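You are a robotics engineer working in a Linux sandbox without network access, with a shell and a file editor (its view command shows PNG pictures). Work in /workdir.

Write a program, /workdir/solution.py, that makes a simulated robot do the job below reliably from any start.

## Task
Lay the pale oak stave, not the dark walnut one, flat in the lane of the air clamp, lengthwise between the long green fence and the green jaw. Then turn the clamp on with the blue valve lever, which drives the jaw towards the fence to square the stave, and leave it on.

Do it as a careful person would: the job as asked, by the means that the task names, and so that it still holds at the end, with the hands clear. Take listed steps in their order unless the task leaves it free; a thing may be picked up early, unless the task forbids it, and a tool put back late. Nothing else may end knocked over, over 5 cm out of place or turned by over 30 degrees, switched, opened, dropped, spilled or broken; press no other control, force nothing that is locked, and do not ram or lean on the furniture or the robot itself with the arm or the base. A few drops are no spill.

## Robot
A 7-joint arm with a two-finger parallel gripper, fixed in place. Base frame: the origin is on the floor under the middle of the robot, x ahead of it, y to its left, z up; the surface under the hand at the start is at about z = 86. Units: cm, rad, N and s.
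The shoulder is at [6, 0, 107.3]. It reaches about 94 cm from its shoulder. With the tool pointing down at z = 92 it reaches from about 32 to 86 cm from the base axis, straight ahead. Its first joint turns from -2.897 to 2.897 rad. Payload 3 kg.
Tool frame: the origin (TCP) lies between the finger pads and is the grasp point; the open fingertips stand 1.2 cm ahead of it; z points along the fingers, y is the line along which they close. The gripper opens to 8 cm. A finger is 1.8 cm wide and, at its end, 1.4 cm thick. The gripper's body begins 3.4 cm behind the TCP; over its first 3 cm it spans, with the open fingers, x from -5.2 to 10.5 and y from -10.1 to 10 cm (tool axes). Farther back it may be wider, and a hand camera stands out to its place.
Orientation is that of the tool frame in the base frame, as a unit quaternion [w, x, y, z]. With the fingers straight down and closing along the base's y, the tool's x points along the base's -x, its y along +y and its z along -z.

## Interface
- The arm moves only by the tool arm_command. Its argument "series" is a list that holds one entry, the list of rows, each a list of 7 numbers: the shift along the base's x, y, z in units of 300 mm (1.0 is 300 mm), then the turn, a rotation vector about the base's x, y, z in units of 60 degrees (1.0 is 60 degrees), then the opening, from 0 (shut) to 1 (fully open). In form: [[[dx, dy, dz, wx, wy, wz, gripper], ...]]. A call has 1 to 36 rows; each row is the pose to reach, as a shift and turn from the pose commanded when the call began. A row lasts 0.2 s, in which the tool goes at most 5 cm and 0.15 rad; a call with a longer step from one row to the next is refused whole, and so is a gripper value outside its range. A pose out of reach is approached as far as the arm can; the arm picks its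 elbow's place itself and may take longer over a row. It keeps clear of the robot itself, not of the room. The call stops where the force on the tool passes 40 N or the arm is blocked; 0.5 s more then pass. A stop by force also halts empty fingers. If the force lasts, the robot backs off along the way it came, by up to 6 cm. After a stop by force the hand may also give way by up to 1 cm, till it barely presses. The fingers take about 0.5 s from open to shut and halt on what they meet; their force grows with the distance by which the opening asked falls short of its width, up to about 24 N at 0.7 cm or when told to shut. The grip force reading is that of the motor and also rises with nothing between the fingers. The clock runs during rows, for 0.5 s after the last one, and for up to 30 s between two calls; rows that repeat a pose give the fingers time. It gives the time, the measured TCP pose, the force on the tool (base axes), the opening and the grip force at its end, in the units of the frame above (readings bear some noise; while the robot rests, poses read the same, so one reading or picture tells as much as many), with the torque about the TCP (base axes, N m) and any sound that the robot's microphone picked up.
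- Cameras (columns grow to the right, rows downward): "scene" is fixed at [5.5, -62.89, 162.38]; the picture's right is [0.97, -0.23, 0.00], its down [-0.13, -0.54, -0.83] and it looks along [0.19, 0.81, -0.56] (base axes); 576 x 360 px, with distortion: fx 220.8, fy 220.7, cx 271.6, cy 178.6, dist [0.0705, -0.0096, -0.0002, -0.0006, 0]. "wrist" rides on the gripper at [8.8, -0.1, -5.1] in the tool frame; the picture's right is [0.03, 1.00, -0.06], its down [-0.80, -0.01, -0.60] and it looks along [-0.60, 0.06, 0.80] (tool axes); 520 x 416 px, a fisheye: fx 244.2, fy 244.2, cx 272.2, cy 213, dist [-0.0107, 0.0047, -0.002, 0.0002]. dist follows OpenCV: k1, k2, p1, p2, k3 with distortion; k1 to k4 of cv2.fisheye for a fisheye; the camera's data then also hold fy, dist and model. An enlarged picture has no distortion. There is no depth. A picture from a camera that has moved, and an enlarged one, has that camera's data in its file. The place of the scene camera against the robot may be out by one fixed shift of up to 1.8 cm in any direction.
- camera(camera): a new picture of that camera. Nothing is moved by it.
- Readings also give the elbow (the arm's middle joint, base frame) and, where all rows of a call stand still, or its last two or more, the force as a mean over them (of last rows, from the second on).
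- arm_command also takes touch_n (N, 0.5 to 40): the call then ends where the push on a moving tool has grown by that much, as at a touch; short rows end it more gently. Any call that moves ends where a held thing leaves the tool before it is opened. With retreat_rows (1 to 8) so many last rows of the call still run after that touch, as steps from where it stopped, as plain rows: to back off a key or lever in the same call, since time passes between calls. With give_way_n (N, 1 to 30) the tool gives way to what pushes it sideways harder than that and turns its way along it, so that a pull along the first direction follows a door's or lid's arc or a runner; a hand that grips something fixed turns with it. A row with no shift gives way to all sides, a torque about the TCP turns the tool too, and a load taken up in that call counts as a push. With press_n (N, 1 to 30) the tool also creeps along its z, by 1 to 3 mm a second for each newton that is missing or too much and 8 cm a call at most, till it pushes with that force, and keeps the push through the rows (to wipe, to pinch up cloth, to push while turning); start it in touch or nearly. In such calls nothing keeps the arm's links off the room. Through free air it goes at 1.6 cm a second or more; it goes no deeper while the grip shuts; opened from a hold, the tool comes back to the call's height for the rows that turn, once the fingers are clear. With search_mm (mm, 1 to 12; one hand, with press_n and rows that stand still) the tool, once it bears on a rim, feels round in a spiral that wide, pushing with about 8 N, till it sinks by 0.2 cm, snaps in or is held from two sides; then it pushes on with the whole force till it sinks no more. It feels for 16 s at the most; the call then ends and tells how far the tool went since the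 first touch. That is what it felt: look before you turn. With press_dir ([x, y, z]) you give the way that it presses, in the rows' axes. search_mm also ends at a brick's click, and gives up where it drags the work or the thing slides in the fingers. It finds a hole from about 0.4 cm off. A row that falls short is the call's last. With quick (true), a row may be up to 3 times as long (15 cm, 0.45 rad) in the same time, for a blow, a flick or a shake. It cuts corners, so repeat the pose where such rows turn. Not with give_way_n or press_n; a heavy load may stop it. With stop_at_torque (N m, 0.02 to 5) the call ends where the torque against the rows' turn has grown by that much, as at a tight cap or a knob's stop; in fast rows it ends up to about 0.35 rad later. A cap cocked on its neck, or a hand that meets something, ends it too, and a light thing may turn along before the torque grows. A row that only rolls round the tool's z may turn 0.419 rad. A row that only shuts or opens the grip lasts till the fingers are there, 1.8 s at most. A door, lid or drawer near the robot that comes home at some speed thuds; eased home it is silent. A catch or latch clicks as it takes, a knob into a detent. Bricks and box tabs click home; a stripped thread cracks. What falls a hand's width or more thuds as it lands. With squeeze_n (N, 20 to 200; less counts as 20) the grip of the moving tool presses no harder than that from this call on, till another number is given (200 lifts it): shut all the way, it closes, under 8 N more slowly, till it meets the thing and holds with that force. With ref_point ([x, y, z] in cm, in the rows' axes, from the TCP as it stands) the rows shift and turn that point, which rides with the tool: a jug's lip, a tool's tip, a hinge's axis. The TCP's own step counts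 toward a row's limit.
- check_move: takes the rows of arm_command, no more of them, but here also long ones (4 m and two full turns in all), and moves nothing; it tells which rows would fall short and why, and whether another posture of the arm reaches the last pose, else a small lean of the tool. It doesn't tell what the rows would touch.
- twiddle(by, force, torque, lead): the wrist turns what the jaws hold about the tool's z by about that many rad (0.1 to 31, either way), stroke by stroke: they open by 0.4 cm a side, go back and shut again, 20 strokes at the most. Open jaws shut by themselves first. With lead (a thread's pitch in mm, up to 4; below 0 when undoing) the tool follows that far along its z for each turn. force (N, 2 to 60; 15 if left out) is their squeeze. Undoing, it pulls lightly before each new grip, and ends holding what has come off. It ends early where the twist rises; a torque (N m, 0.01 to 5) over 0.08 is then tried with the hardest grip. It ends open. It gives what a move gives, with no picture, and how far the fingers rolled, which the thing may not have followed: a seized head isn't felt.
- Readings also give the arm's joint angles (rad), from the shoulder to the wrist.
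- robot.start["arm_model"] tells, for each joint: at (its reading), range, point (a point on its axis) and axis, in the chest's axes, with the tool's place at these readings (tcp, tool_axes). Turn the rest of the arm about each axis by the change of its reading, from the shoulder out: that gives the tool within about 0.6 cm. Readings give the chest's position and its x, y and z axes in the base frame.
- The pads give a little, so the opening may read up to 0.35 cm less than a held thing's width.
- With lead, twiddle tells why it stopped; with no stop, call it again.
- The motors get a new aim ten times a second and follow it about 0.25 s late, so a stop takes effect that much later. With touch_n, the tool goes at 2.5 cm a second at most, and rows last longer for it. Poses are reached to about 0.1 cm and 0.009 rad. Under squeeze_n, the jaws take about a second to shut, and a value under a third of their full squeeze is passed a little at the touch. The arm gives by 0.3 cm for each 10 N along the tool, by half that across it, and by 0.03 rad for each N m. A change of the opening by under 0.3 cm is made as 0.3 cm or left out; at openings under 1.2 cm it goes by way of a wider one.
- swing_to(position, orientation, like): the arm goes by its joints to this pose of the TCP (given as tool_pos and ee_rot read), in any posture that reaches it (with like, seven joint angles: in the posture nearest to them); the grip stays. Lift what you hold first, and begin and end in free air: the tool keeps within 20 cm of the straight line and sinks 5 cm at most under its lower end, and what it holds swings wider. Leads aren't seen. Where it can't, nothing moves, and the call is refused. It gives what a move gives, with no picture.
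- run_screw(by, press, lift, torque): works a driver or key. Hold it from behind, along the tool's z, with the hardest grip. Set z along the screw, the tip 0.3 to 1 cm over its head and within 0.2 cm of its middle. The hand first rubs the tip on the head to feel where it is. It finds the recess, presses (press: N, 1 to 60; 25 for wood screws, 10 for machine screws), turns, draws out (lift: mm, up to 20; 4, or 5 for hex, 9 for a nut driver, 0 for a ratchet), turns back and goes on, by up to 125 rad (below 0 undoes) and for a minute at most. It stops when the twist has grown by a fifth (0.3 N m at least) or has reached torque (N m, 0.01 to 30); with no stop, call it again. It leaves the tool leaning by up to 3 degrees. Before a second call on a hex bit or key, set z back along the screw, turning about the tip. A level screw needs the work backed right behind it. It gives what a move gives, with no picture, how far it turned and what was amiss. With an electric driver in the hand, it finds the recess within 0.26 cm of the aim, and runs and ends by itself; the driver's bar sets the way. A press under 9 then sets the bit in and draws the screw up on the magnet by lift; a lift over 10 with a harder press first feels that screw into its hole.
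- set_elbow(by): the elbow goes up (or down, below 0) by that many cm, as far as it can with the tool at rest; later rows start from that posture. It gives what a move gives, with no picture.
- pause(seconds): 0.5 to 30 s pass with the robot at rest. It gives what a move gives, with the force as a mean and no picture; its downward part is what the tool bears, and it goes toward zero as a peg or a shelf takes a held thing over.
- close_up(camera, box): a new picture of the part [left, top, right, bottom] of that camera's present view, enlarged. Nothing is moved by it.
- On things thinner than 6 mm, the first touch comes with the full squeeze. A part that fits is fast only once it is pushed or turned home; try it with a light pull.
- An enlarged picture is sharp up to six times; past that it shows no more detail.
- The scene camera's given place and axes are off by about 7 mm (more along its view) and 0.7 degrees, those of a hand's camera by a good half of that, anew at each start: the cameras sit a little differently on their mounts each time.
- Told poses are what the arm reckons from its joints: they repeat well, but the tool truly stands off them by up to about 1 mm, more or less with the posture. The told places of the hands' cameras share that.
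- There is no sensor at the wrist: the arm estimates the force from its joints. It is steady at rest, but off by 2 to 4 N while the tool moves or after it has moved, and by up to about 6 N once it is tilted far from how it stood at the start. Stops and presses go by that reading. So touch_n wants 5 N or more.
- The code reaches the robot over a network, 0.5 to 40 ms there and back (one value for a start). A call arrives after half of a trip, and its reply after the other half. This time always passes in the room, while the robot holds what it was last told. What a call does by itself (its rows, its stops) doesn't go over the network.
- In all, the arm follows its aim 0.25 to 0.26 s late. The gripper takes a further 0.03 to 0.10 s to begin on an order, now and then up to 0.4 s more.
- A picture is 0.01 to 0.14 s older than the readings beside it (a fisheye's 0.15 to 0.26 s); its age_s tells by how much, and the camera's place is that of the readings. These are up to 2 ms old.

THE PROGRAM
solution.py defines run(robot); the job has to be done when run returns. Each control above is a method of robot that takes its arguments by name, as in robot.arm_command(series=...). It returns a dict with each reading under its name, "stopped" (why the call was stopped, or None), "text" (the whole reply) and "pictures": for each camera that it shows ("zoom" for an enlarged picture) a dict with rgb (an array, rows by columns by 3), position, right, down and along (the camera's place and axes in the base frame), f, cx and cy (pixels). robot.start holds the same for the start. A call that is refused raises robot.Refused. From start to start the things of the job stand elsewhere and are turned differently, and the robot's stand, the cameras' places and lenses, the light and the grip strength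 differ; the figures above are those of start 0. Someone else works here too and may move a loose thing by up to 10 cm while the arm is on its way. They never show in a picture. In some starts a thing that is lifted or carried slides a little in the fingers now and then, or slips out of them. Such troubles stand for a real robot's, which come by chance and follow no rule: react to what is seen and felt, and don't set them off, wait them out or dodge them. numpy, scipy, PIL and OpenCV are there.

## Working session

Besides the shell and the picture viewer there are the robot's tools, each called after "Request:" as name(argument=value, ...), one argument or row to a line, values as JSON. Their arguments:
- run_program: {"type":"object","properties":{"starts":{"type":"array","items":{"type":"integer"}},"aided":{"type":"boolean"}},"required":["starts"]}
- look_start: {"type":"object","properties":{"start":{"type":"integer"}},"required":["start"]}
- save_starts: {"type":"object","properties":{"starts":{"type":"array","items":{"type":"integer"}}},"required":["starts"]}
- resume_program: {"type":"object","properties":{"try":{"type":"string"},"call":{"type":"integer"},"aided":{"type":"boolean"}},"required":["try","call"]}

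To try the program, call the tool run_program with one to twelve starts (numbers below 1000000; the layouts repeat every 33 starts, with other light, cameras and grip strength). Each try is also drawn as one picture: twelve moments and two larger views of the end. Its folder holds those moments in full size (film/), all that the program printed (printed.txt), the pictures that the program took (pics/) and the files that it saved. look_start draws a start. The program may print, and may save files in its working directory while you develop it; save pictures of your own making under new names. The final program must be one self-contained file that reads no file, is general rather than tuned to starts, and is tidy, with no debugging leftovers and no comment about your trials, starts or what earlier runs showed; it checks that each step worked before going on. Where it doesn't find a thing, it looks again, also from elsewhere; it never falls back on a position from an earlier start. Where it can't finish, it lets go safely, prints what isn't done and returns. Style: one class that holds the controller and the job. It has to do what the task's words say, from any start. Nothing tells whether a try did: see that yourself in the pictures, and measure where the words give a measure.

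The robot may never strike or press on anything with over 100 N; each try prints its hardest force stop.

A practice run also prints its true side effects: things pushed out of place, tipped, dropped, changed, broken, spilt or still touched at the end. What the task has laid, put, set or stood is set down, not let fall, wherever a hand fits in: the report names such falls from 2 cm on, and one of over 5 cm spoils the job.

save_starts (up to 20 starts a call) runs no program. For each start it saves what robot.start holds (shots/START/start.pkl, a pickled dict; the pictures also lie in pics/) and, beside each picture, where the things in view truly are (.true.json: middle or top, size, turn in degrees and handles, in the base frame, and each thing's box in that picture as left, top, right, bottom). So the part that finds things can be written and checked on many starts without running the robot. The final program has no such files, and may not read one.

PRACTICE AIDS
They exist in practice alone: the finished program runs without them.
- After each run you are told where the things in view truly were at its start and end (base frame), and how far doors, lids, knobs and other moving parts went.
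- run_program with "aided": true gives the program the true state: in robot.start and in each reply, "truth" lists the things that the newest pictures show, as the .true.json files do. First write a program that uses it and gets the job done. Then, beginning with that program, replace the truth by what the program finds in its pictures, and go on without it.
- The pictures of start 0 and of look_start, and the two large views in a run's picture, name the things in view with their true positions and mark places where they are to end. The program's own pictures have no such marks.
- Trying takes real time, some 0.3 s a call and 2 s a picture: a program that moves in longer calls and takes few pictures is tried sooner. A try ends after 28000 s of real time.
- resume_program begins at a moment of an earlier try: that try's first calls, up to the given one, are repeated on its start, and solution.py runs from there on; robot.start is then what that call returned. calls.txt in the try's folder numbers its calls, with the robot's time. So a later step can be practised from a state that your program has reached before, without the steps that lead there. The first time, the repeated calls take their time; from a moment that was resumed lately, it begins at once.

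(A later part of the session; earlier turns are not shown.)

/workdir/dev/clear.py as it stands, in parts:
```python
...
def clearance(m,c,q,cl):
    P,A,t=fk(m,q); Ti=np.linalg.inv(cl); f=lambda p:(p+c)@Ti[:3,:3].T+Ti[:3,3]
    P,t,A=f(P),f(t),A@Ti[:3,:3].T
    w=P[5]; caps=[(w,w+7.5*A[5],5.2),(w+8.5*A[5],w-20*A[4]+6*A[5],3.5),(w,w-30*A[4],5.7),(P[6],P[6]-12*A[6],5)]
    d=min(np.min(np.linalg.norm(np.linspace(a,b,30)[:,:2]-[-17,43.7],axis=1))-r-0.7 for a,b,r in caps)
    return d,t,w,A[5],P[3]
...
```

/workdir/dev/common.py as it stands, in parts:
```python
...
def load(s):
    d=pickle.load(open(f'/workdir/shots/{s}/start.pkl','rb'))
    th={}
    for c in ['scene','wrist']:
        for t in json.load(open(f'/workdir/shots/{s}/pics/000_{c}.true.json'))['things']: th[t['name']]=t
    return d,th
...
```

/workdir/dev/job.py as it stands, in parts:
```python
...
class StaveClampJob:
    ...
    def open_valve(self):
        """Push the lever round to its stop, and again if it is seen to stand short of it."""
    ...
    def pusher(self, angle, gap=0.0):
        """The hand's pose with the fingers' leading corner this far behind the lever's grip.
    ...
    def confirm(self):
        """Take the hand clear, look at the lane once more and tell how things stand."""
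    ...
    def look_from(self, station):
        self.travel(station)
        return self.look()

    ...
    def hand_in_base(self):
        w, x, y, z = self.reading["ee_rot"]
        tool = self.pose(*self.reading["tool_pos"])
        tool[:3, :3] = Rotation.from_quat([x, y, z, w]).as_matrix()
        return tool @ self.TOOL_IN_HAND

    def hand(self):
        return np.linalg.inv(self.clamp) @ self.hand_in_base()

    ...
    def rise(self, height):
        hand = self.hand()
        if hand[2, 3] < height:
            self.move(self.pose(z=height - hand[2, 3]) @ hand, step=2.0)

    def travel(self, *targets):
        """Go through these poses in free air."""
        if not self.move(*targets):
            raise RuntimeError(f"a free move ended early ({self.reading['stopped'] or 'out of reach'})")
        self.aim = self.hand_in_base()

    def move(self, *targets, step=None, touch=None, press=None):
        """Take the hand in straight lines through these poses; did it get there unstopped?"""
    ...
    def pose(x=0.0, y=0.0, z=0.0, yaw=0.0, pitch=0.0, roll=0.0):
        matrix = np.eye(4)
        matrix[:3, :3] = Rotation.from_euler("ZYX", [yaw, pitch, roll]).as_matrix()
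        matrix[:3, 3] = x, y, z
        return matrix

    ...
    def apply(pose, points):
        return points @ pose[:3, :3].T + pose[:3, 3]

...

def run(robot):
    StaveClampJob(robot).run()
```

View /tmp/m.png

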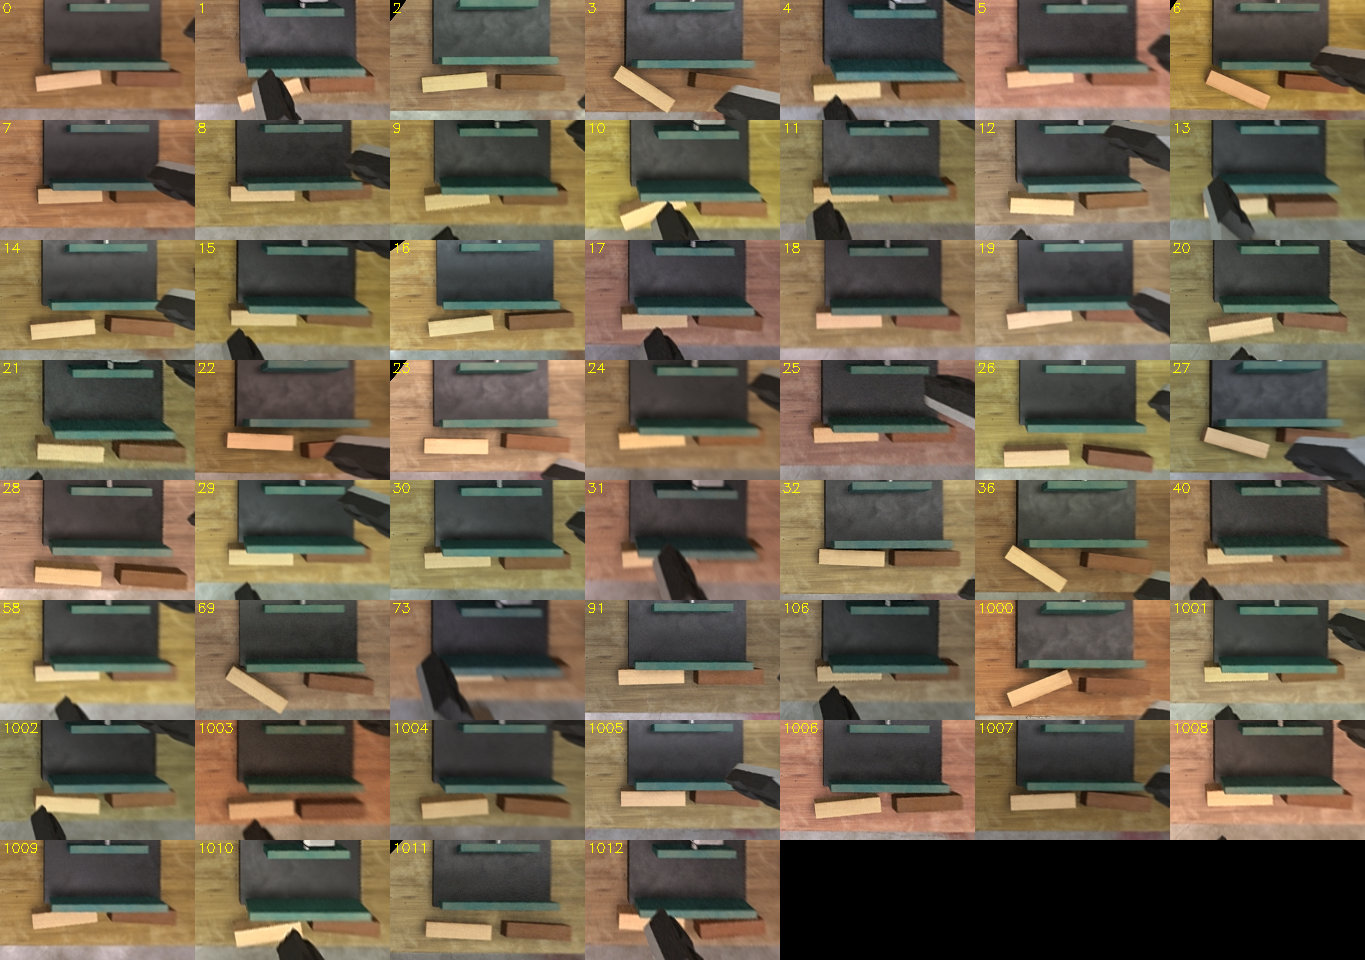

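Request:
run_program(
  starts=[3,4,5,6,10,17,21,26,28,31,1003,1006],
)

```text
start 3: the program ran to its end; ended at 142 s after 70 calls; force stops 0; side effects: none; picture: runs/015_start3/film.png
truly, at the start (base frame, cm): oak stave middle [63.5, 21.7, 86.5], turned 13.0 degrees; air clamp bed top [60.2, 49.0, 87.0], turned 46.0 degrees; air clamp valve middle [31.7, 62.1, 96.0], turned to 0.0 degrees (shut 0.0, open 90.0)
truly, at the end (base frame, cm): oak stave middle [60.3, 49.0, 88.5], turned 46.0 degrees; air clamp bed top [60.2, 49.0, 87.0], turned 46.0 degrees; air clamp valve middle [25.5, 62.0, 96.0], turned to 90.0 degrees (shut 0.0, open 90.0); air clamp jaw middle [52.4, 56.7, 88.9], slid to 0.0 (shut 0.0, open 11.0)
truly, parts that move: air clamp valve turns from 0 (shut) to 90 (open) degrees: 0 at the start, 0 to 90 on the way, 90 at the end; air clamp jaw slides from 0 (shut) to 110 (open) mm: 0 at the start, 0 to 0 on the way, 0 at the end; stave tenons drawer slides from 0 (shut) to 408 (open) mm: 66.6 at the start, 66.6 to 66.6 on the way, 66.6 at the end
The valve lever stands at 88 degrees.
The stave lies in the lane, 0.0 cm along and -0.1 cm across from its middle. The jaw has advanced by 0.3 cm.

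start 4: the program ran to its end; ended at 143 s after 70 calls; force stops 0; side effects: none; picture: runs/015_start4/film.png
truly, at the start (base frame, cm): oak stave middle [68.8, 14.6, 88.4], turned 47.0 degrees; air clamp bed top [65.7, 40.7, 88.9], turned 43.0 degrees; air clamp valve middle [37.7, 54.8, 97.9], turned to 0.0 degrees (shut 0.0, open 90.0)
truly, at the end (base frame, cm): oak stave middle [65.8, 40.5, 90.4], turned 43.0 degrees; air clamp bed top [65.7, 40.7, 88.9], turned 43.0 degrees; air clamp valve middle [31.5, 55.0, 97.9], turned to 90.0 degrees (shut 0.0, open 90.0); air clamp jaw middle [58.1, 48.7, 90.8], slid to 0.0 (shut 0.0, open 11.0)
truly, parts that move: air clamp valve turns from 0 (shut) to 90 (open) degrees: 0 at the start, 0 to 90 on the way, 90 at the end; air clamp jaw slides from 0 (shut) to 110 (open) mm: 0 at the start, 0 to 0 on the way, 0 at the end; stave tenons drawer slides from 0 (shut) to 408 (open) mm: 0 at the start, 0 to 0 on the way, 0 at the end
The valve lever stands at 89 degrees.
The stave lies in the lane, 0.0 cm along and -0.2 cm across from its middle. The jaw has advanced by 0.3 cm.

start 5: the program ran to its end; ended at 146 s after 72 calls; force stops 0; side effects: none; picture: runs/015_start5/film.png
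truly, at the start (base frame, cm): oak stave middle [59.1, 29.9, 86.7], turned 55.0 degrees; air clamp bed top [56.4, 52.9, 87.2], turned 50.0 degrees; air clamp valve middle [26.9, 63.5, 96.2], turned to 0.0 degrees (shut 0.0, open 90.0)
truly, at the end (base frame, cm): oak stave middle [56.6, 52.9, 88.7], turned 50.0 degrees; air clamp bed top [56.4, 52.9, 87.2], turned 50.0 degrees; air clamp valve middle [20.8, 62.9, 96.2], turned to 90.0 degrees (shut 0.0, open 90.0); air clamp jaw middle [48.0, 59.9, 89.1], slid to 0.0 (shut 0.0, open 11.0)
truly, parts that move: air clamp valve turns from 0 (shut) to 90 (open) degrees: 0 at the start, 0 to 90 on the way, 90 at the end; air clamp jaw slides from 0 (shut) to 110 (open) mm: 0 at the start, 0 to 0 on the way, 0 at the end
The valve lever stands at 89 degrees.
The stave lies in the lane, 0.1 cm along and -0.2 cm across from its middle. The jaw has advanced by 0.4 cm.

start 6: the program ran to its end; ended at 136 s after 69 calls; force stops 0; side effects: none; picture: runs/015_start6/film.png
truly, at the start (base frame, cm): oak stave middle [71.0, 16.9, 86.9], turned -162.0 degrees; air clamp bed top [67.4, 42.6, 87.4], turned 41.0 degrees; air clamp valve middle [39.9, 57.8, 96.4], turned to 0.0 degrees (shut 0.0, open 90.0)
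truly, at the end (base frame, cm): oak stave middle [67.3, 42.7, 88.9], turned -139.0 degrees; air clamp bed top [67.4, 42.6, 87.4], turned 41.0 degrees; air clamp valve middle [33.8, 58.2, 96.4], turned to 90.0 degrees (shut 0.0, open 90.0); air clamp jaw middle [60.1, 50.9, 89.3], slid to 0.0 (shut 0.0, open 11.0)
truly, parts that move: air clamp valve turns from 0 (shut) to 90 (open) degrees: 0 at the start, 0 to 90 on the way, 90 at the end; air clamp jaw slides from 0 (shut) to 110 (open) mm: 0 at the start, 0 to 0 on the way, 0 at the end; stave tenons drawer slides from 0 (shut) to 408 (open) mm: 0 at the start, 0 to 0 on the way, 0 at the end
The stave is not where it was; looking again.
The valve lever stands at 88 degrees.
The stave lies in the lane, -0.0 cm along and 0.0 cm across from its middle. The jaw has advanced by 0.5 cm.

start 10: the program ran to its end; ended at 148 s after 72 calls; force stops 0; side effects: none; picture: runs/015_start10/film.png
truly, at the start (base frame, cm): oak stave middle [69.6, 8.5, 87.7], turned -119.0 degrees; air clamp bed top [68.7, 34.3, 88.2], turned 39.0 degrees; air clamp valve middle [41.8, 50.3, 97.2], turned to 0.0 degrees (shut 0.0, open 90.0)
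truly, at the end (base frame, cm): oak stave middle [68.7, 34.2, 89.7], turned -141.0 degrees; air clamp bed top [68.7, 34.3, 88.2], turned 39.0 degrees; air clamp valve middle [35.6, 50.9, 97.2], turned to 90.0 degrees (shut 0.0, open 90.0); air clamp jaw middle [61.7, 42.8, 90.1], slid to 0.0 (shut 0.0, open 11.0)
truly, parts that move: air clamp valve turns from 0 (shut) to 90 (open) degrees: 0 at the start, 0 to 90 on the way, 90 at the end; air clamp jaw slides from 0 (shut) to 110 (open) mm: 0 at the start, 0 to 0 on the way, 0 at the end; stave tenons drawer slides from 0 (shut) to 408 (open) mm: 52.1 at the start, 52.1 to 52.1 on the way, 52.1 at the end
The valve lever stands at 89 degrees.
The stave lies in the lane, -0.0 cm along and -0.1 cm across from its middle. The jaw has advanced by 0.3 cm.

start 17: the program ran to its end; ended at 152 s after 79 calls; force stops 0; side effects: none; picture: runs/015_start17/film.png
truly, at the start (base frame, cm): oak stave middle [70.3, 14.3, 86.5], turned 43.0 degrees; air clamp bed top [69.1, 37.3, 87.0], turned 41.0 degrees; air clamp valve middle [41.8, 52.7, 96.0], turned to 0.0 degrees (shut 0.0, open 90.0)
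truly, at the end (base frame, cm): oak stave middle [69.1, 37.2, 88.5], turned 41.0 degrees; air clamp bed top [69.1, 37.3, 87.0], turned 41.0 degrees; air clamp valve middle [35.6, 53.2, 96.0], turned to 90.0 degrees (shut 0.0, open 90.0); air clamp jaw middle [61.9, 45.6, 88.9], slid to 0.0 (shut 0.0, open 11.0)
truly, parts that move: air clamp valve turns from 0 (shut) to 90 (open) degrees: 0 at the start, 0 to 90 on the way, 90 at the end; air clamp jaw slides from 0 (shut) to 110 (open) mm: 0 at the start, 0 to 0 on the way, 0 at the end; stave tenons drawer slides from 0 (shut) to 408 (open) mm: 0 at the start, 0 to 0 on the way, 0 at the end
The stave is not where it was; looking again.
The valve lever stands at 88 degrees.
The stave lies in the lane, 0.0 cm along and -0.1 cm across from its middle. The jaw has advanced by 0.4 cm.

start 21: the program ran to its end; ended at 143 s after 72 calls; force stops 0; side effects: none; picture: runs/015_start21/film.png
truly, at the start (base frame, cm): oak stave middle [68.2, 27.1, 87.4], turned 47.0 degrees; air clamp bed top [61.1, 52.0, 88.0], turned 49.0 degrees; air clamp valve middle [31.8, 63.2, 97.0], turned to 0.0 degrees (shut 0.0, open 90.0)
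truly, at the end (base frame, cm): oak stave middle [61.1, 51.8, 89.4], turned 49.0 degrees; air clamp bed top [61.1, 52.0, 88.0], turned 49.0 degrees; air clamp valve middle [25.6, 62.7, 97.0], turned to 90.0 degrees (shut 0.0, open 90.0); air clamp jaw middle [52.7, 59.1, 89.8], slid to 0.0 (shut 0.0, open 11.0)
truly, parts that move: air clamp valve turns from 0 (shut) to 90 (open) degrees: 0 at the start, 0 to 90 on the way, 90 at the end; air clamp jaw slides from 0 (shut) to 110 (open) mm: 0 at the start, 0 to 0 on the way, 0 at the end; stave tenons drawer slides from 0 (shut) to 408 (open) mm: 60 at the start, 60 to 60 on the way, 60 at the end
The valve lever stands at 89 degrees.
The stave lies in the lane, -0.1 cm along and -0.2 cm across from its middle. The jaw has advanced by 0.2 cm.

start 26: the program ran to its end; ended at 128 s after 61 calls; force stops 0; side effects: none; picture: runs/015_start26/film.png
truly, at the start (base frame, cm): oak stave middle [69.8, 16.5, 87.6], turned 46.0 degrees; air clamp bed top [65.2, 46.4, 88.1], turned 44.0 degrees; air clamp valve middle [37.2, 60.5, 97.1], turned to 0.0 degrees (shut 0.0, open 90.0); air clamp jaw middle [57.6, 54.4, 90.0], slid to 0.0 (shut 0.0, open 11.0)
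truly, at the end (base frame, cm): oak stave middle [65.2, 46.3, 89.6], turned 44.0 degrees; air clamp bed top [65.2, 46.4, 88.1], turned 44.0 degrees; air clamp valve middle [31.0, 60.6, 97.1], turned to 90.0 degrees (shut 0.0, open 90.0); air clamp jaw middle [57.6, 54.4, 90.0], slid to 0.0 (shut 0.0, open 11.0)
truly, parts that move: air clamp valve turns from 0 (shut) to 90 (open) degrees: 0 at the start, 0 to 90 on the way, 90 at the end; air clamp jaw slides from 0 (shut) to 110 (open) mm: 0 at the start, 0 to 0 on the way, 0 at the end; stave tenons drawer slides from 0 (shut) to 408 (open) mm: 0 at the start, 0 to 0 on the way, 0 at the end
The valve lever stands at 89 degrees.
The stave lies in the lane, -0.0 cm along and -0.1 cm across from its middle. The jaw has advanced by 0.3 cm.

start 28: the program ran to its end; ended at 129 s after 62 calls; force stops 0; side effects: none; picture: runs/015_start28/film.png
truly, at the start (base frame, cm): oak stave middle [66.4, 22.1, 87.7], turned 46.0 degrees; air clamp bed top [58.1, 48.4, 88.2], turned 49.0 degrees; air clamp valve middle [28.9, 59.8, 97.2], turned to 0.0 degrees (shut 0.0, open 90.0)
truly, at the end (base frame, cm): oak stave middle [58.2, 48.4, 89.7], turned 49.0 degrees; air clamp bed top [58.1, 48.4, 88.2], turned 49.0 degrees; air clamp valve middle [22.7, 59.4, 97.2], turned to 90.0 degrees (shut 0.0, open 90.0); air clamp jaw middle [49.8, 55.6, 90.1], slid to 0.0 (shut 0.0, open 11.0)
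truly, parts that move: air clamp valve turns from 0 (shut) to 90 (open) degrees: 0 at the start, 0 to 90 on the way, 90 at the end; air clamp jaw slides from 0 (shut) to 110 (open) mm: 0 at the start, 0 to 0 on the way, 0 at the end; stave tenons drawer slides from 0 (shut) to 408 (open) mm: 0 at the start, 0 to 0 on the way, 0 at the end
The valve lever stands at 90 degrees.
The stave lies in the lane, 0.0 cm along and -0.1 cm across from its middle. The jaw has advanced by 0.5 cm.

start 31: the program ran to its end; ended at 142 s after 70 calls; force stops 0; side effects: none; picture: runs/015_start31/film.png
truly, at the start (base frame, cm): oak stave middle [67.1, 16.5, 86.8], turned 44.0 degrees; air clamp bed top [67.5, 38.7, 87.3], turned 39.0 degrees; air clamp valve middle [40.7, 54.9, 96.3], turned to 0.0 degrees (shut 0.0, open 90.0)
truly, at the end (base frame, cm): oak stave middle [67.6, 38.7, 88.8], turned 39.0 degrees; air clamp bed top [67.5, 38.7, 87.3], turned 39.0 degrees; air clamp valve middle [34.5, 55.5, 96.3], turned to 90.0 degrees (shut 0.0, open 90.0); air clamp jaw middle [60.6, 47.2, 89.1], slid to 0.0 (shut 0.0, open 11.0)
truly, parts that move: air clamp valve turns from 0 (shut) to 90 (open) degrees: 0 at the start, 0 to 90 on the way, 90 at the end; air clamp jaw slides from 0 (shut) to 110 (open) mm: 0 at the start, 0 to 0 on the way, 0 at the end; stave tenons drawer slides from 0 (shut) to 408 (open) mm: 0 at the start, 0 to 0 on the way, 0 at the end
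The valve lever stands at 89 degrees.
The stave lies in the lane, 0.0 cm along and -0.0 cm across from its middle. The jaw has advanced by 0.4 cm.

start 1003: the program ran to its end; ended at 145 s after 74 calls; force stops 0; side effects: none; picture: runs/015_start1003/film.png
truly, at the start (base frame, cm): oak stave middle [73.8, 13.1, 87.9], turned 45.0 degrees; air clamp bed top [70.2, 39.9, 88.4], turned 42.0 degrees; air clamp valve middle [42.7, 54.9, 97.4], turned to 0.0 degrees (shut 0.0, open 90.0)
truly, at the end (base frame, cm): oak stave middle [70.2, 39.9, 89.9], turned 41.0 degrees; air clamp bed top [70.2, 39.9, 88.4], turned 42.0 degrees; air clamp valve middle [36.5, 55.3, 97.4], turned to 90.0 degrees (shut 0.0, open 90.0); air clamp jaw middle [62.9, 48.1, 90.3], slid to 0.0 (shut 0.0, open 11.0)
truly, parts that move: air clamp valve turns from 0 (shut) to 90 (open) degrees: 0 at the start, 0 to 90 on the way, 90 at the end; air clamp jaw slides from 0 (shut) to 110 (open) mm: 0 at the start, 0 to 0 on the way, 0 at the end
The valve lever stands at 89 degrees.
The stave lies in the lane, 0.1 cm along and -0.1 cm across from its middle. The jaw has advanced by 0.5 cm.

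start 1006: the program ran to its end; ended at 183 s after 99 calls; force stops 0; side effects: none; picture: runs/015_start1006/film.png
truly, at the start (base frame, cm): oak stave middle [61.9, 22.7, 86.5], turned 54.0 degrees; air clamp bed top [56.6, 47.0, 87.0], turned 48.0 degrees; air clamp valve middle [27.6, 58.9, 96.0], turned to 0.0 degrees (shut 0.0, open 90.0)
truly, at the end (base frame, cm): oak stave middle [56.5, 46.8, 88.5], turned 48.0 degrees; air clamp bed top [56.6, 47.0, 87.0], turned 48.0 degrees; air clamp valve middle [21.4, 58.6, 96.0], turned to 90.0 degrees (shut 0.0, open 90.0); air clamp jaw middle [48.4, 54.4, 88.9], slid to 0.0 (shut 0.0, open 11.0)
truly, parts that move: air clamp valve turns from 0 (shut) to 90 (open) degrees: 0 at the start, 0 to 90 on the way, 90 at the end; air clamp jaw slides from 0 (shut) to 110 (open) mm: 0 at the start, 0 to 0 on the way, 0 at the end; stave tenons drawer slides from 0 (shut) to 408 (open) mm: 0 at the start, 0 to 0 on the way, 0 at the end
The stave left the fingers; picking it up again.
The valve lever stands at 89 degrees.
The stave lies in the lane, -0.1 cm along and -0.0 cm across from its middle. The jaw has advanced by 0.4 cm.
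```

```bash
cd /workdir && python3 dev/clear.py runs/015* | cut -c1-200; grep -n "swing" -B6 runs/015_start28/calls.txt; for s in 28 1006; do awk '/read_lever/{n++} n==2' runs/015_start$s/log.txt | cut -c1-150; done; python3 - <<'EOF'
import pickle
m,c,J=pickle.load(open('runs/015_start28/joints.pkl','rb'))
s=open('dev/job.py').read()
s+=f'''
def run(robot):
    j=StaveClampJob(robot); j.clamp=np.array({J[-1][2].tolist()}); j.mount=np.array({pickle.load(open('runs/015_start28/view05.pkl','rb'))['mount'].tolist()}); j.opening=0.0
    S=SIDE
    j.travel(j.pose(0,-S*5.5,12,np.pi/2)); j.move(j.pose(0,-S*5.5,2.2,np.pi/2),touch=7); print(j.move(j.pose(0,S*2.5,2.2,np.pi/2),touch=9)); j.move(j.pose(0,S*1,2.2,np.pi/2)); j.rise(15)
    j.open_valve(); j.confirm()
    j.travel(j.pose(-38,-25,40))
    for k in range(5): print(robot.pause(seconds=30).get("sound"))
    j.confirm()
    j.look_from(j.pose(0,0,20,np.pi/2,0.0)); j.rise(30)
'''
open('dev/exp.py','w').write(s)
open('solution.py','w').write(s.replace("S=SIDE","S=1"))
EOF
```

```text
runs/015_start10 min clearance 5.1 tcp [-12.   35.7  17. ] wrist [-20.3  27.5  36.3] elbow [-54.4  11.7  47.6] t 139.5 start 9.5 jmargin [1.6 1.  2.  0.2 2.4 1.1 1.1]
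runs/015_start1003 min clearance 5.2 tcp [-13.1  35.9   9.4] wrist [-21.5  27.5  28.5] elbow [-53.5  10.8  43.9] t 132.2 start 22.6 jmargin [1.7 0.8 2.  0.3 2.5 1.2 1.2]
runs/015_start1006 min clearance 5.3 tcp [-13.1  35.9   9.4] wrist [-20.9  26.3  28.2] elbow [-49.1   5.8  46.3] t 171.3 start 30.1 jmargin [1.8 1.1 2.  0.1 2.5 0.9 1. ]
runs/015_start17 min clearance 5.2 tcp [-12.1  35.5  17. ] wrist [-20.8  27.7  36.2] elbow [-55.1  12.6  48.1] t 143.7 start 11.8 jmargin [1.5 0.9 1.8 0.3 2.4 1.1 1.1]
runs/015_start21 min clearance 5.2 tcp [-13.1  35.9   9.5] wrist [-21.3  26.7  28.4] elbow [-52.5   7.6  42.6] t 132.0 start 18.3 jmargin [1.5 0.8 2.1 0.3 2.5 1.1 1.1]
runs/015_start26 min clearance 5.4 tcp [-13.   35.8   9.4] wrist [-21.   26.4  28.3] elbow [-52.    6.9  42.5] t 116.1 start 27.1 jmargin [1.9 0.9 2.  0.3 2.6 1.1 1. ]
runs/015_start28 min clearance 5.3 tcp [-13.2  35.8   9.4] wrist [-21.7  27.3  28.5] elbow [-52.1   9.5  45.8] t 118.0 start 23.4 jmargin [1.6 1.  2.2 0.2 2.5 1.2 1. ]
runs/015_start3 min clearance 5.4 tcp [-12.9  35.8   9.4] wrist [-20.9  26.4  28.3] elbow [-50.6   6.3  44.1] t 129.7 start 47.5 jmargin [2.2 0.9 2.1 0.2 2.6 1.1 1. ]
runs/015_start31 min clearance 3.1 tcp [-12.1  35.4   9.4] wrist [-20.9  29.1  29.1] elbow [-54.   16.5  46.1] t 132.5 start 6.4 jmargin [1.5 0.9 1.9 0.2 2.4 1.1 1.1]
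runs/015_start4 min clearance 2.4 tcp [-12.   35.6   9.4] wrist [-20.9  29.6  29.2] elbow [-54.9  18.8  45.7] t 133.4 start 17.7 jmargin [1.2 0.9 1.7 0.2 2.3 1.1 1.1]
runs/015_start5 min clearance 5.3 tcp [-13.2  35.9   9.5] wrist [-21.4  26.6  28.3] elbow [-51.3   7.1  44.6] t 134.7 start 28.1 jmargin [1.6 1.  2.2 0.2 2.6 1.  1. ]
runs/015_start6 min clearance 5.4 tcp [-13.   35.8   9.4] wrist [-21.   26.6  28.3] elbow [-51.7   7.4  43.5] t 124.7 start 36.3 jmargin [2.1 0.9 2.  0.3 2.6 1.1 1. ]
36-36 89.3 s arm_command
37-37 91.2 s arm_command
38-38 92.6 s arm_command
39-39 93.6 s pause
40-40 93.6 s camera
41-41 97.2 s arm_command
42:42 99.2 s swing_to
[102.2] read_lever => 0.01 
[104.1]   send 7 {} op 0.0 -> True (-6.51 26.78 12.81 | 90.2 -14.5 -0.1) F [-0.6 -0.4  2.4] gap 0.0 16.0 None 
[106.2]   send 8 {'touch_n': 7.0} op 0.0 -> True (-6.60 26.74 9.37 | 90.2 -14.4 -0.1) F [ 0.7 -0.6  3.3] gap 0.0 15.4 None 
[113.4]   send 33 {} op 0.0 -> True (-12.37 35.62 9.37 | 89.5 -14.4 -0.7) F [17.4 -0.8 -1.7] gap 0.0 15.1 None 
[114.3]   send 2 {} op 0.0 -> True (-12.61 35.69 9.37 | 89.6 -14.4 -0.7) F [19.4  0.5 -1.5] gap 0.0 15.3 None 
[115.2]   send 2 {} op 0.0 -> True (-12.81 35.73 9.37 | 89.7 -14.4 -0.7) F [20.4  1.7 -2. ] gap 0.0 14.6 None 
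[116.1]   send 2 {} op 0.0 -> True (-12.94 35.75 9.39 | 89.9 -14.4 -0.7) F [20.5  1.  -2.2] gap 0.0 15.3 None 
[117.1]   send 2 {} op 0.0 -> True (-13.04 35.73 9.38 | 89.7 -14.4 -0.8) F [24.   2.4 -3.4] gap 0.0 15.3 None 
[118.0]   send 2 {} op 0.0 -> True (-13.07 35.72 9.38 | 89.8 -14.5 -1.0) F [28.8  3.1 -3.9] gap 0.0 15.4 None 
[119.5]   send 5 {} op 0.0 -> True (-12.11 35.41 9.39 | 89.7 -14.4 -0.6) F [ 0.1 -0.4  1. ] gap 0.0 15.4 None 
[121.0]   send 5 {} op 0.0 -> True (-12.14 35.37 17.03 | 89.7 -14.4 -0.6) F [0.6 0.5 0.1] gap 0.0 15.3 None 
[122.5]   send 5 {} op 0.0 -> True (-20.99 26.87 21.09 | 90.0 -0.1 0.1) F [-0.3  0.2 -0.9] gap 0.0 15.4 None 
[122.5] look 9 (-20.99 26.87 21.09 | 90.0 -0.1 0.1)
[155.4] read_lever => 0.037 
[157.4]   send 7 {} op 0.0 -> True (-6.51 26.92 12.86 | 90.2 -14.5 -0.3) F [ 0.6 -0.7 -0.9] gap 0.0 27.2 None 
[159.7]   send 9 {'touch_n': 7.0} op 0.0 -> True (-6.55 27.03 9.33 | 89.7 -14.4 -0.1) F [ 1.9  0.5 -0.3] gap 0.0 26.8 None 
[166.6]   send 32 {} op 0.0 -> True (-12.32 35.80 9.32 | 89.4 -14.6 -0.4) F [23.8  4.7 -3.9] gap 0.0 26.4 None 
[167.6]   send 2 {} op 0.0 -> True (-12.50 35.85 9.32 | 89.4 -14.6 -0.4) F [23.4  5.3 -3.8] gap 0.0 26.4 None 
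[168.5]   send 2 {} op 0.0 -> True (-12.68 35.91 9.30 | 89.5 -14.5 -0.3) F [23.8  5.3 -4.2] gap 0.0 26.1 None 
[169.4]   send 2 {} op 0.0 -> True (-12.85 35.93 9.32 | 89.5 -14.5 -0.3) F [23.2  6.7 -4.1] gap 0.0 26.3 None 
[170.3]   send 2 {} op 0.0 -> True (-12.95 35.90 9.31 | 89.5 -14.6 -0.4) F [28.9  9.1 -6. ] gap 0.0 26.2 None 
[171.3]   send 2 {} op 0.0 -> True (-12.98 35.91 9.32 | 89.5 -14.7 -0.6) F [33.4 10.3 -7. ] gap 0.0 26.3 None 
[173.0]   send 6 {} op 0.0 -> True (-12.08 35.65 9.28 | 89.3 -14.8 -0.0) F [-0.1  0.1 -0.5] gap 0.0 26.9 None 
[174.5]   send 5 {} op 0.0 -> True (-12.16 35.70 17.01 | 89.3 -14.8 -0.0) F [ 1.1 -1.3 -0.3] gap 0.0 27.1 None 
[176.1]   send 5 {} op 0.0 -> True (-21.03 27.06 21.06 | 89.8 -0.1 0.0) F [ 1.4 -0.8 -1.3] gap 0.0 26.7 None 
[176.1] look 15 (-21.03 27.06 21.06 | 89.8 -0.1 0.0)
```

Request:
resume_program(
  try="015_start28",
  call=39,
)

```text
start 28: the program ran to its end; ended at 311 s after 41 calls; force stops 0; side effects: none; picture: runs/016_start28/film.png
truly, at the start (base frame, cm): oak stave middle [66.4, 22.1, 87.7], turned 46.0 degrees; air clamp bed top [58.1, 48.4, 88.2], turned 49.0 degrees; air clamp valve middle [28.9, 59.8, 97.2], turned to 0.0 degrees (shut 0.0, open 90.0)
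truly, at the end (base frame, cm): oak stave middle [53.4, 52.7, 89.7], turned 49.0 degrees; air clamp bed top [58.1, 48.4, 88.2], turned 49.0 degrees; air clamp valve middle [22.7, 59.4, 97.2], turned to 90.0 degrees (shut 0.0, open 90.0); air clamp jaw middle [49.8, 55.6, 90.1], slid to 0.0 (shut 0.0, open 11.0); walnut stave middle [89.1, 47.0, 87.7], turned 45.0 degrees
truly, parts that move: air clamp valve turns from 0 (shut) to 90 (open) degrees: 0 at the start, 0 to 90 on the way, 90 at the end; air clamp jaw slides from 0 (shut) to 110 (open) mm: 0 at the start, 0 to 0 on the way, 0 at the end; stave tenons drawer slides from 0 (shut) to 408 (open) mm: 0 at the start, 0 to 0 on the way, 0 at the end
True
The valve lever stands at 90 degrees.
The stave lies in the lane, 0.1 cm along and 6.3 cm across from its middle. The jaw has advanced by 0.3 cm.
None
None
None
None
None
The stave lies in the lane, 0.1 cm along and 6.3 cm across from its middle. The jaw has advanced by 0.3 cm.
```

```bash
cd /workdir && sed 's/S=SIDE/S=-1/' dev/exp.py > solution.py; python3 - <<'EOF'
import sys,pickle; sys.path.insert(0,'dev')
from clear import *
np.set_printoptions(precision=2,suppress=True,linewidth=200)
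for s in (4,31):
  m,c,J=pickle.load(open(f'runs/015_start{s}/joints.pkl','rb')); print(np.array(m['at']))
  for t,q,cl in J[-17:-2]:
    d,tcp,w,a,e=clearance(m,np.array(c),q,cl); print('%.0f'%t,np.array(q),tcp.round(0),e.round(0),'%.1f'%d)
for s in range(33):
  print(s,np.array(pickle.load(open(f'shots/{s}/start.pkl','rb'))['joint angles'])[2],end='; ')
EOF
```

```text
[ 1.26 -0.5   0.06  2.14  0.03  1.5   1.31]
103 [ 0.97  0.78 -0.5   1.44  0.41  1.02 -0.38] [-0. -0.  2.] [-44.  14.  36.] 24.9
104 [ 0.97  0.79 -0.5   1.44  0.41  1.02 -0.38] [-0. -0.  2.] [-44.  14.  36.] 24.9
106 [ 0.97  0.66 -0.52  1.33  0.33  1.23 -0.33] [-0.  0. 13.] [-46.  13.  39.] 25.7
108 [ 0.99  0.58 -0.58  1.25  0.21  1.69 -0.32] [-8. -0. 20.] [-48.  13.  41.] 26.2
112 [ 1.05 -0.01 -0.39  1.93 -0.01  1.22 -1.67] [-16.   6.  24.] [-63.  11.  50.] 24.1
117 [ 1.2  -0.09 -0.14  2.09 -0.01  1.13 -1.27] [-21.  27.  21.] [-66.  13.  51.] 11.4
120 [ 1.1   0.39 -0.19  1.71  0.36  1.05 -1.59] [-7. 27. 13.] [-52.  17.  45.] 8.6
122 [ 1.09  0.43 -0.18  1.74  0.39  0.98 -1.61] [-7. 27.  9.] [-51.  17.  44.] 8.5
129 [ 1.2   0.31 -0.11  1.92  0.36  0.85 -1.45] [-13.  36.   9.] [-55.  18.  46.] 2.7
130 [ 1.2   0.31 -0.1   1.92  0.36  0.85 -1.45] [-13.  36.   9.] [-55.  18.  46.] 2.9
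131 [ 1.2   0.3  -0.1   1.93  0.35  0.85 -1.45] [-13.  36.   9.] [-55.  18.  46.] 2.9
132 [ 1.2   0.3  -0.1   1.94  0.35  0.84 -1.45] [-13.  36.   9.] [-55.  18.  46.] 3.1
133 [ 1.23  0.33 -0.15  1.89  0.38  0.87 -1.47] [-12.  36.   9.] [-55.  19.  46.] 2.4
135 [ 1.22  0.24 -0.15  1.81  0.32  1.02 -1.4 ] [-12.  36.  17.] [-57.  18.  47.] 3.1
136 [ 1.21 -0.09 -0.15  2.1  -0.01  1.13 -1.26] [-21.  27.  21.] [-66.  13.  51.] 11.5
[ 1.29 -0.06  0.04  1.73  0.    1.47  1.33]
102 [ 0.87  0.81 -0.42  1.41  0.35  1.   -0.3 ] [-0. -0.  2.] [-44.  11.  36.] 26.6
104 [ 0.88  0.8  -0.42  1.42  0.35  1.   -0.3 ] [-0.  0.  2.] [-44.  11.  37.] 26.5
106 [ 0.87  0.67 -0.44  1.33  0.28  1.2  -0.26] [-0.  0. 13.] [-47.  10.  40.] 27.2
107 [ 0.88  0.56 -0.45  1.28  0.17  1.64 -0.24] [-8.  0. 20.] [-49.  10.  43.] 27.8
112 [ 0.93  0.01 -0.3   1.94  0.    1.18 -1.62] [-16.   6.  24.] [-63.   8.  52.] 24.7
116 [ 1.09 -0.02 -0.07  2.07 -0.01  1.1  -1.22] [-21.  27.  21.] [-65.  11.  52.] 11.4
119 [ 0.98  0.44 -0.1   1.66  0.34  1.01 -1.54] [-7. 27. 13.] [-52.  14.  45.] 9.2
121 [ 0.98  0.48 -0.09  1.7   0.36  0.94 -1.55] [-7. 27.  9.] [-51.  14.  44.] 9.0
128 [ 1.09  0.38 -0.03  1.86  0.32  0.83 -1.39] [-13.  36.   9.] [-54.  16.  46.] 3.4
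129 [ 1.09  0.37 -0.03  1.87  0.32  0.83 -1.39] [-13.  36.   9.] [-54.  16.  46.] 3.5
130 [ 1.09  0.37 -0.02  1.87  0.32  0.82 -1.39] [-13.  36.   9.] [-55.  16.  46.] 3.6
131 [ 1.09  0.37 -0.02  1.88  0.32  0.82 -1.39] [-13.  36.   9.] [-55.  16.  47.] 3.7
132 [ 1.11  0.39 -0.07  1.84  0.34  0.84 -1.41] [-12.  35.   9.] [-54.  17.  46.] 3.1
134 [ 1.1   0.3  -0.06  1.77  0.3   1.   -1.36] [-12.  35.  17.] [-56.  15.  48.] 3.8
136 [ 1.11 -0.03 -0.08  2.07 -0.01  1.1  -1.22] [-21.  27.  21.] [-65.  11.  52.] 11.4
0 0.099; 1 0.026; 2 0.07; 3 0.101; 4 0.063; 5 0.089; 6 0.04; 7 0.049; 8 0.098; 9 0.063; 10 0.037; 11 0.117; 12 0.087; 13 0.049; 14 0.052; 15 -0.04; 16 0.044; 17 0.047; 18 0.007; 19 0.035; 20 0.068; 21 0.26; 22 -0.058; 23 0.066; 24 0.04; 25 0.084; 26 0.044; 27 -0.082; 28 0.105; 29 0.049; 30 0.044; 31 0.042; 32 0.058; 
```

Request:
resume_program(
  try="015_start28",
  call=39,
)

```text
start 28: the program ran to its end; ended at 312 s after 41 calls; force stops 0; side effects: none; picture: runs/017_start28/film.png
truly, at the start (base frame, cm): oak stave middle [66.4, 22.1, 87.7], turned 46.0 degrees; air clamp bed top [58.1, 48.4, 88.2], turned 49.0 degrees; air clamp valve middle [28.9, 59.8, 97.2], turned to 0.0 degrees (shut 0.0, open 90.0)
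truly, at the end (base frame, cm): oak stave middle [63.0, 44.2, 89.7], turned 49.0 degrees; air clamp bed top [58.1, 48.4, 88.2], turned 49.0 degrees; air clamp valve middle [22.7, 59.4, 97.2], turned to 90.0 degrees (shut 0.0, open 90.0); air clamp jaw middle [49.8, 55.6, 90.1], slid to 0.0 (shut 0.0, open 11.0); walnut stave middle [89.1, 47.0, 87.7], turned 45.0 degrees
truly, parts that move: air clamp valve turns from 0 (shut) to 90 (open) degrees: 0 at the start, 0 to 90 on the way, 90 at the end; air clamp jaw slides from 0 (shut) to 110 (open) mm: 0 at the start, 0 to 0 on the way, 0 at the end; stave tenons drawer slides from 0 (shut) to 408 (open) mm: 0 at the start, 0 to 0 on the way, 0 at the end
True
The valve lever stands at 90 degrees.
The stave lies in the lane, 0.0 cm along and -6.5 cm across from its middle. The jaw has advanced by 0.5 cm.
None
None
None
None
None
The stave lies in the lane, 0.1 cm along and -6.5 cm across from its middle. The jaw has advanced by 0.5 cm.
```

```bash
cd /workdir && grep -n "swing" -B3 runs/015_start4/calls.txt; python3 - <<'EOF'
import pickle
m,c,J=pickle.load(open('runs/015_start4/joints.pkl','rb'))
s=open('dev/job.py').read()
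s+=f'''
def run(robot):
    j=StaveClampJob(robot); j.clamp=np.array({J[-1][2].tolist()}); j.opening=0.0
    def show(n): print(n, j.reading["t"], np.round(j.reading["joint angles"],2), np.round(j.apply(np.linalg.inv(j.clamp),np.array(j.reading["elbow"])),1), np.round(j.hand()[:3,3],1), j.reading["stopped"])
    def swing(r):
        q=list(j.reading["joint angles"]); q[0]+=q[2]-r; q[2]=r
        try: j.reading=robot.swing_to(position=list(j.reading["tool_pos"]),orientation=list(j.reading["ee_rot"]),like=q); show("swing%.1f"%r)
        except robot.Refused as e: print("refused",e)
        j.aim=j.hand_in_base()
    for x in (-16,-12,-8):
        j.travel(j.pose(x,6,24,np.pi/2)); show("at")
        swing(-1.5); swing(0.7)
        j.travel(j.pose(-12,24,21,np.pi/2)); show("read")
        j.travel(j.pose(z=8)@j.pusher(0,1.2)); show("over")
    j.travel(j.pose(-21,27,21,np.pi/2)); show("read old")
    j.travel(j.pose(z=8)@j.pusher(0,1.2)); show("over")
'''
open('solution.py','w').write(s)
EOF
```

```text
49-49 108.8 s pause
50-50 108.8 s camera
51-51 112.4 s arm_command
52:52 114.9 s swing_to
```

Request:
resume_program(
  try="015_start4",
  call=49,
)

```text
start 4: the program ran to its end; ended at 148 s after 17 calls; force stops 0; side effects: none; picture: runs/018_start4/film.png
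truly, at the start (base frame, cm): oak stave middle [68.8, 14.6, 88.4], turned 47.0 degrees; air clamp bed top [65.7, 40.7, 88.9], turned 43.0 degrees; air clamp valve middle [37.7, 54.8, 97.9], turned to 0.0 degrees (shut 0.0, open 90.0)
truly, at the end (base frame, cm): oak stave middle [65.8, 40.5, 90.4], turned 43.0 degrees; air clamp bed top [65.7, 40.7, 88.9], turned 43.0 degrees; air clamp valve middle [37.7, 54.8, 97.9], turned to 0.0 degrees (shut 0.0, open 90.0); air clamp jaw middle [58.1, 48.7, 90.8], slid to 0.0 (shut 0.0, open 11.0)
truly, parts that move: air clamp valve turns from 0 (shut) to 90 (open) degrees: 0 at the start, 0 to 0 on the way, 0 at the end; air clamp jaw slides from 0 (shut) to 110 (open) mm: 0 at the start, 0 to 0 on the way, 0 at the end; stave tenons drawer slides from 0 (shut) to 408 (open) mm: 0 at the start, 0 to 0 on the way, 0 at the end
at 112.1 [ 1.05 -0.01 -0.39  1.93 -0.    1.22 -1.67] [-63.5  10.8  50.1] [-16.    6.   23.9] None
swing-1.5 114.5 [ 2.13 -0.09 -1.43  1.93 -0.1   1.22 -1.6 ] [-63.6   8.3  50. ] [-16.    6.   23.9] None
swing0.7 118.6 [ 0.63 -0.01  0.03  1.93 -0.    1.22 -1.67] [-63.4  10.9  50.1] [-16.    6.   23.9] None
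read 120.3 [ 0.78  0.16  0.19  1.8  -0.03  1.19 -1.34] [-58.3  13.6  48.3] [-12.1  24.1  21. ] None
over 121.5 [ 0.73  0.34  0.22  1.66  0.19  1.1  -1.47] [-53.1  13.1  45.5] [-6.6 26.6 17.3] None
at 123.4 [ 0.56  0.12  0.1   1.77 -0.01  1.26 -1.66] [-59.5  10.2  48.8] [-11.9   6.   24.1] None
swing-1.5 125.9 [ 1.63  0.22 -1.06  1.76  0.21  1.28 -1.8 ] [-58.8  15.4  48.3] [-11.9   6.1  24.1] None
swing0.7 129.3 [ 0.14  0.13  0.55  1.77 -0.07  1.26 -1.61] [-59.6   8.8  48.8] [-11.9   6.1  24.1] None
read 131.0 [ 0.34  0.2   0.67  1.79 -0.13  1.2  -1.28] [-57.8  11.3  48.1] [-12.  24.  21.] None
over 132.1 [ 0.35  0.42  0.68  1.66 -0.02  1.1  -1.35] [-52.1   9.   44.7] [-6.5 26.6 17.3] None
at 134.8 [ 0.18  0.28  0.57  1.61 -0.15  1.3  -1.56] [-56.1   7.   46.9] [-8.   6.2 24. ] None
swing-1.5 138.9 [ 1.54  0.41 -1.05  1.6   0.37  1.34 -1.89] [-54.6  18.2  45.7] [-8.   6.2 24. ] None
swing0.7 142.1 [ 0.28  0.26  0.45  1.6  -0.11  1.3  -1.59] [-56.    7.7  47. ] [-8.   6.1 24. ] None
read 143.8 [ 0.44  0.18  0.56  1.8  -0.11  1.19 -1.29] [-58.1  12.   48.2] [-12.  24.  21.] None
over 144.9 [ 0.42  0.39  0.58  1.66  0.04  1.09 -1.38] [-52.5   9.9  45. ] [-6.6 26.7 17.3] None
read old 146.6 [ 0.42 -0.1   0.62  2.09  0.06  1.14 -1.32] [-66.4  15.1  50.5] [-21.   27.   20.9] None
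over 148.2 [ 0.42  0.39  0.59  1.66  0.04  1.1  -1.38] [-52.4   9.9  45. ] [-6.7 26.6 17.4] None
```

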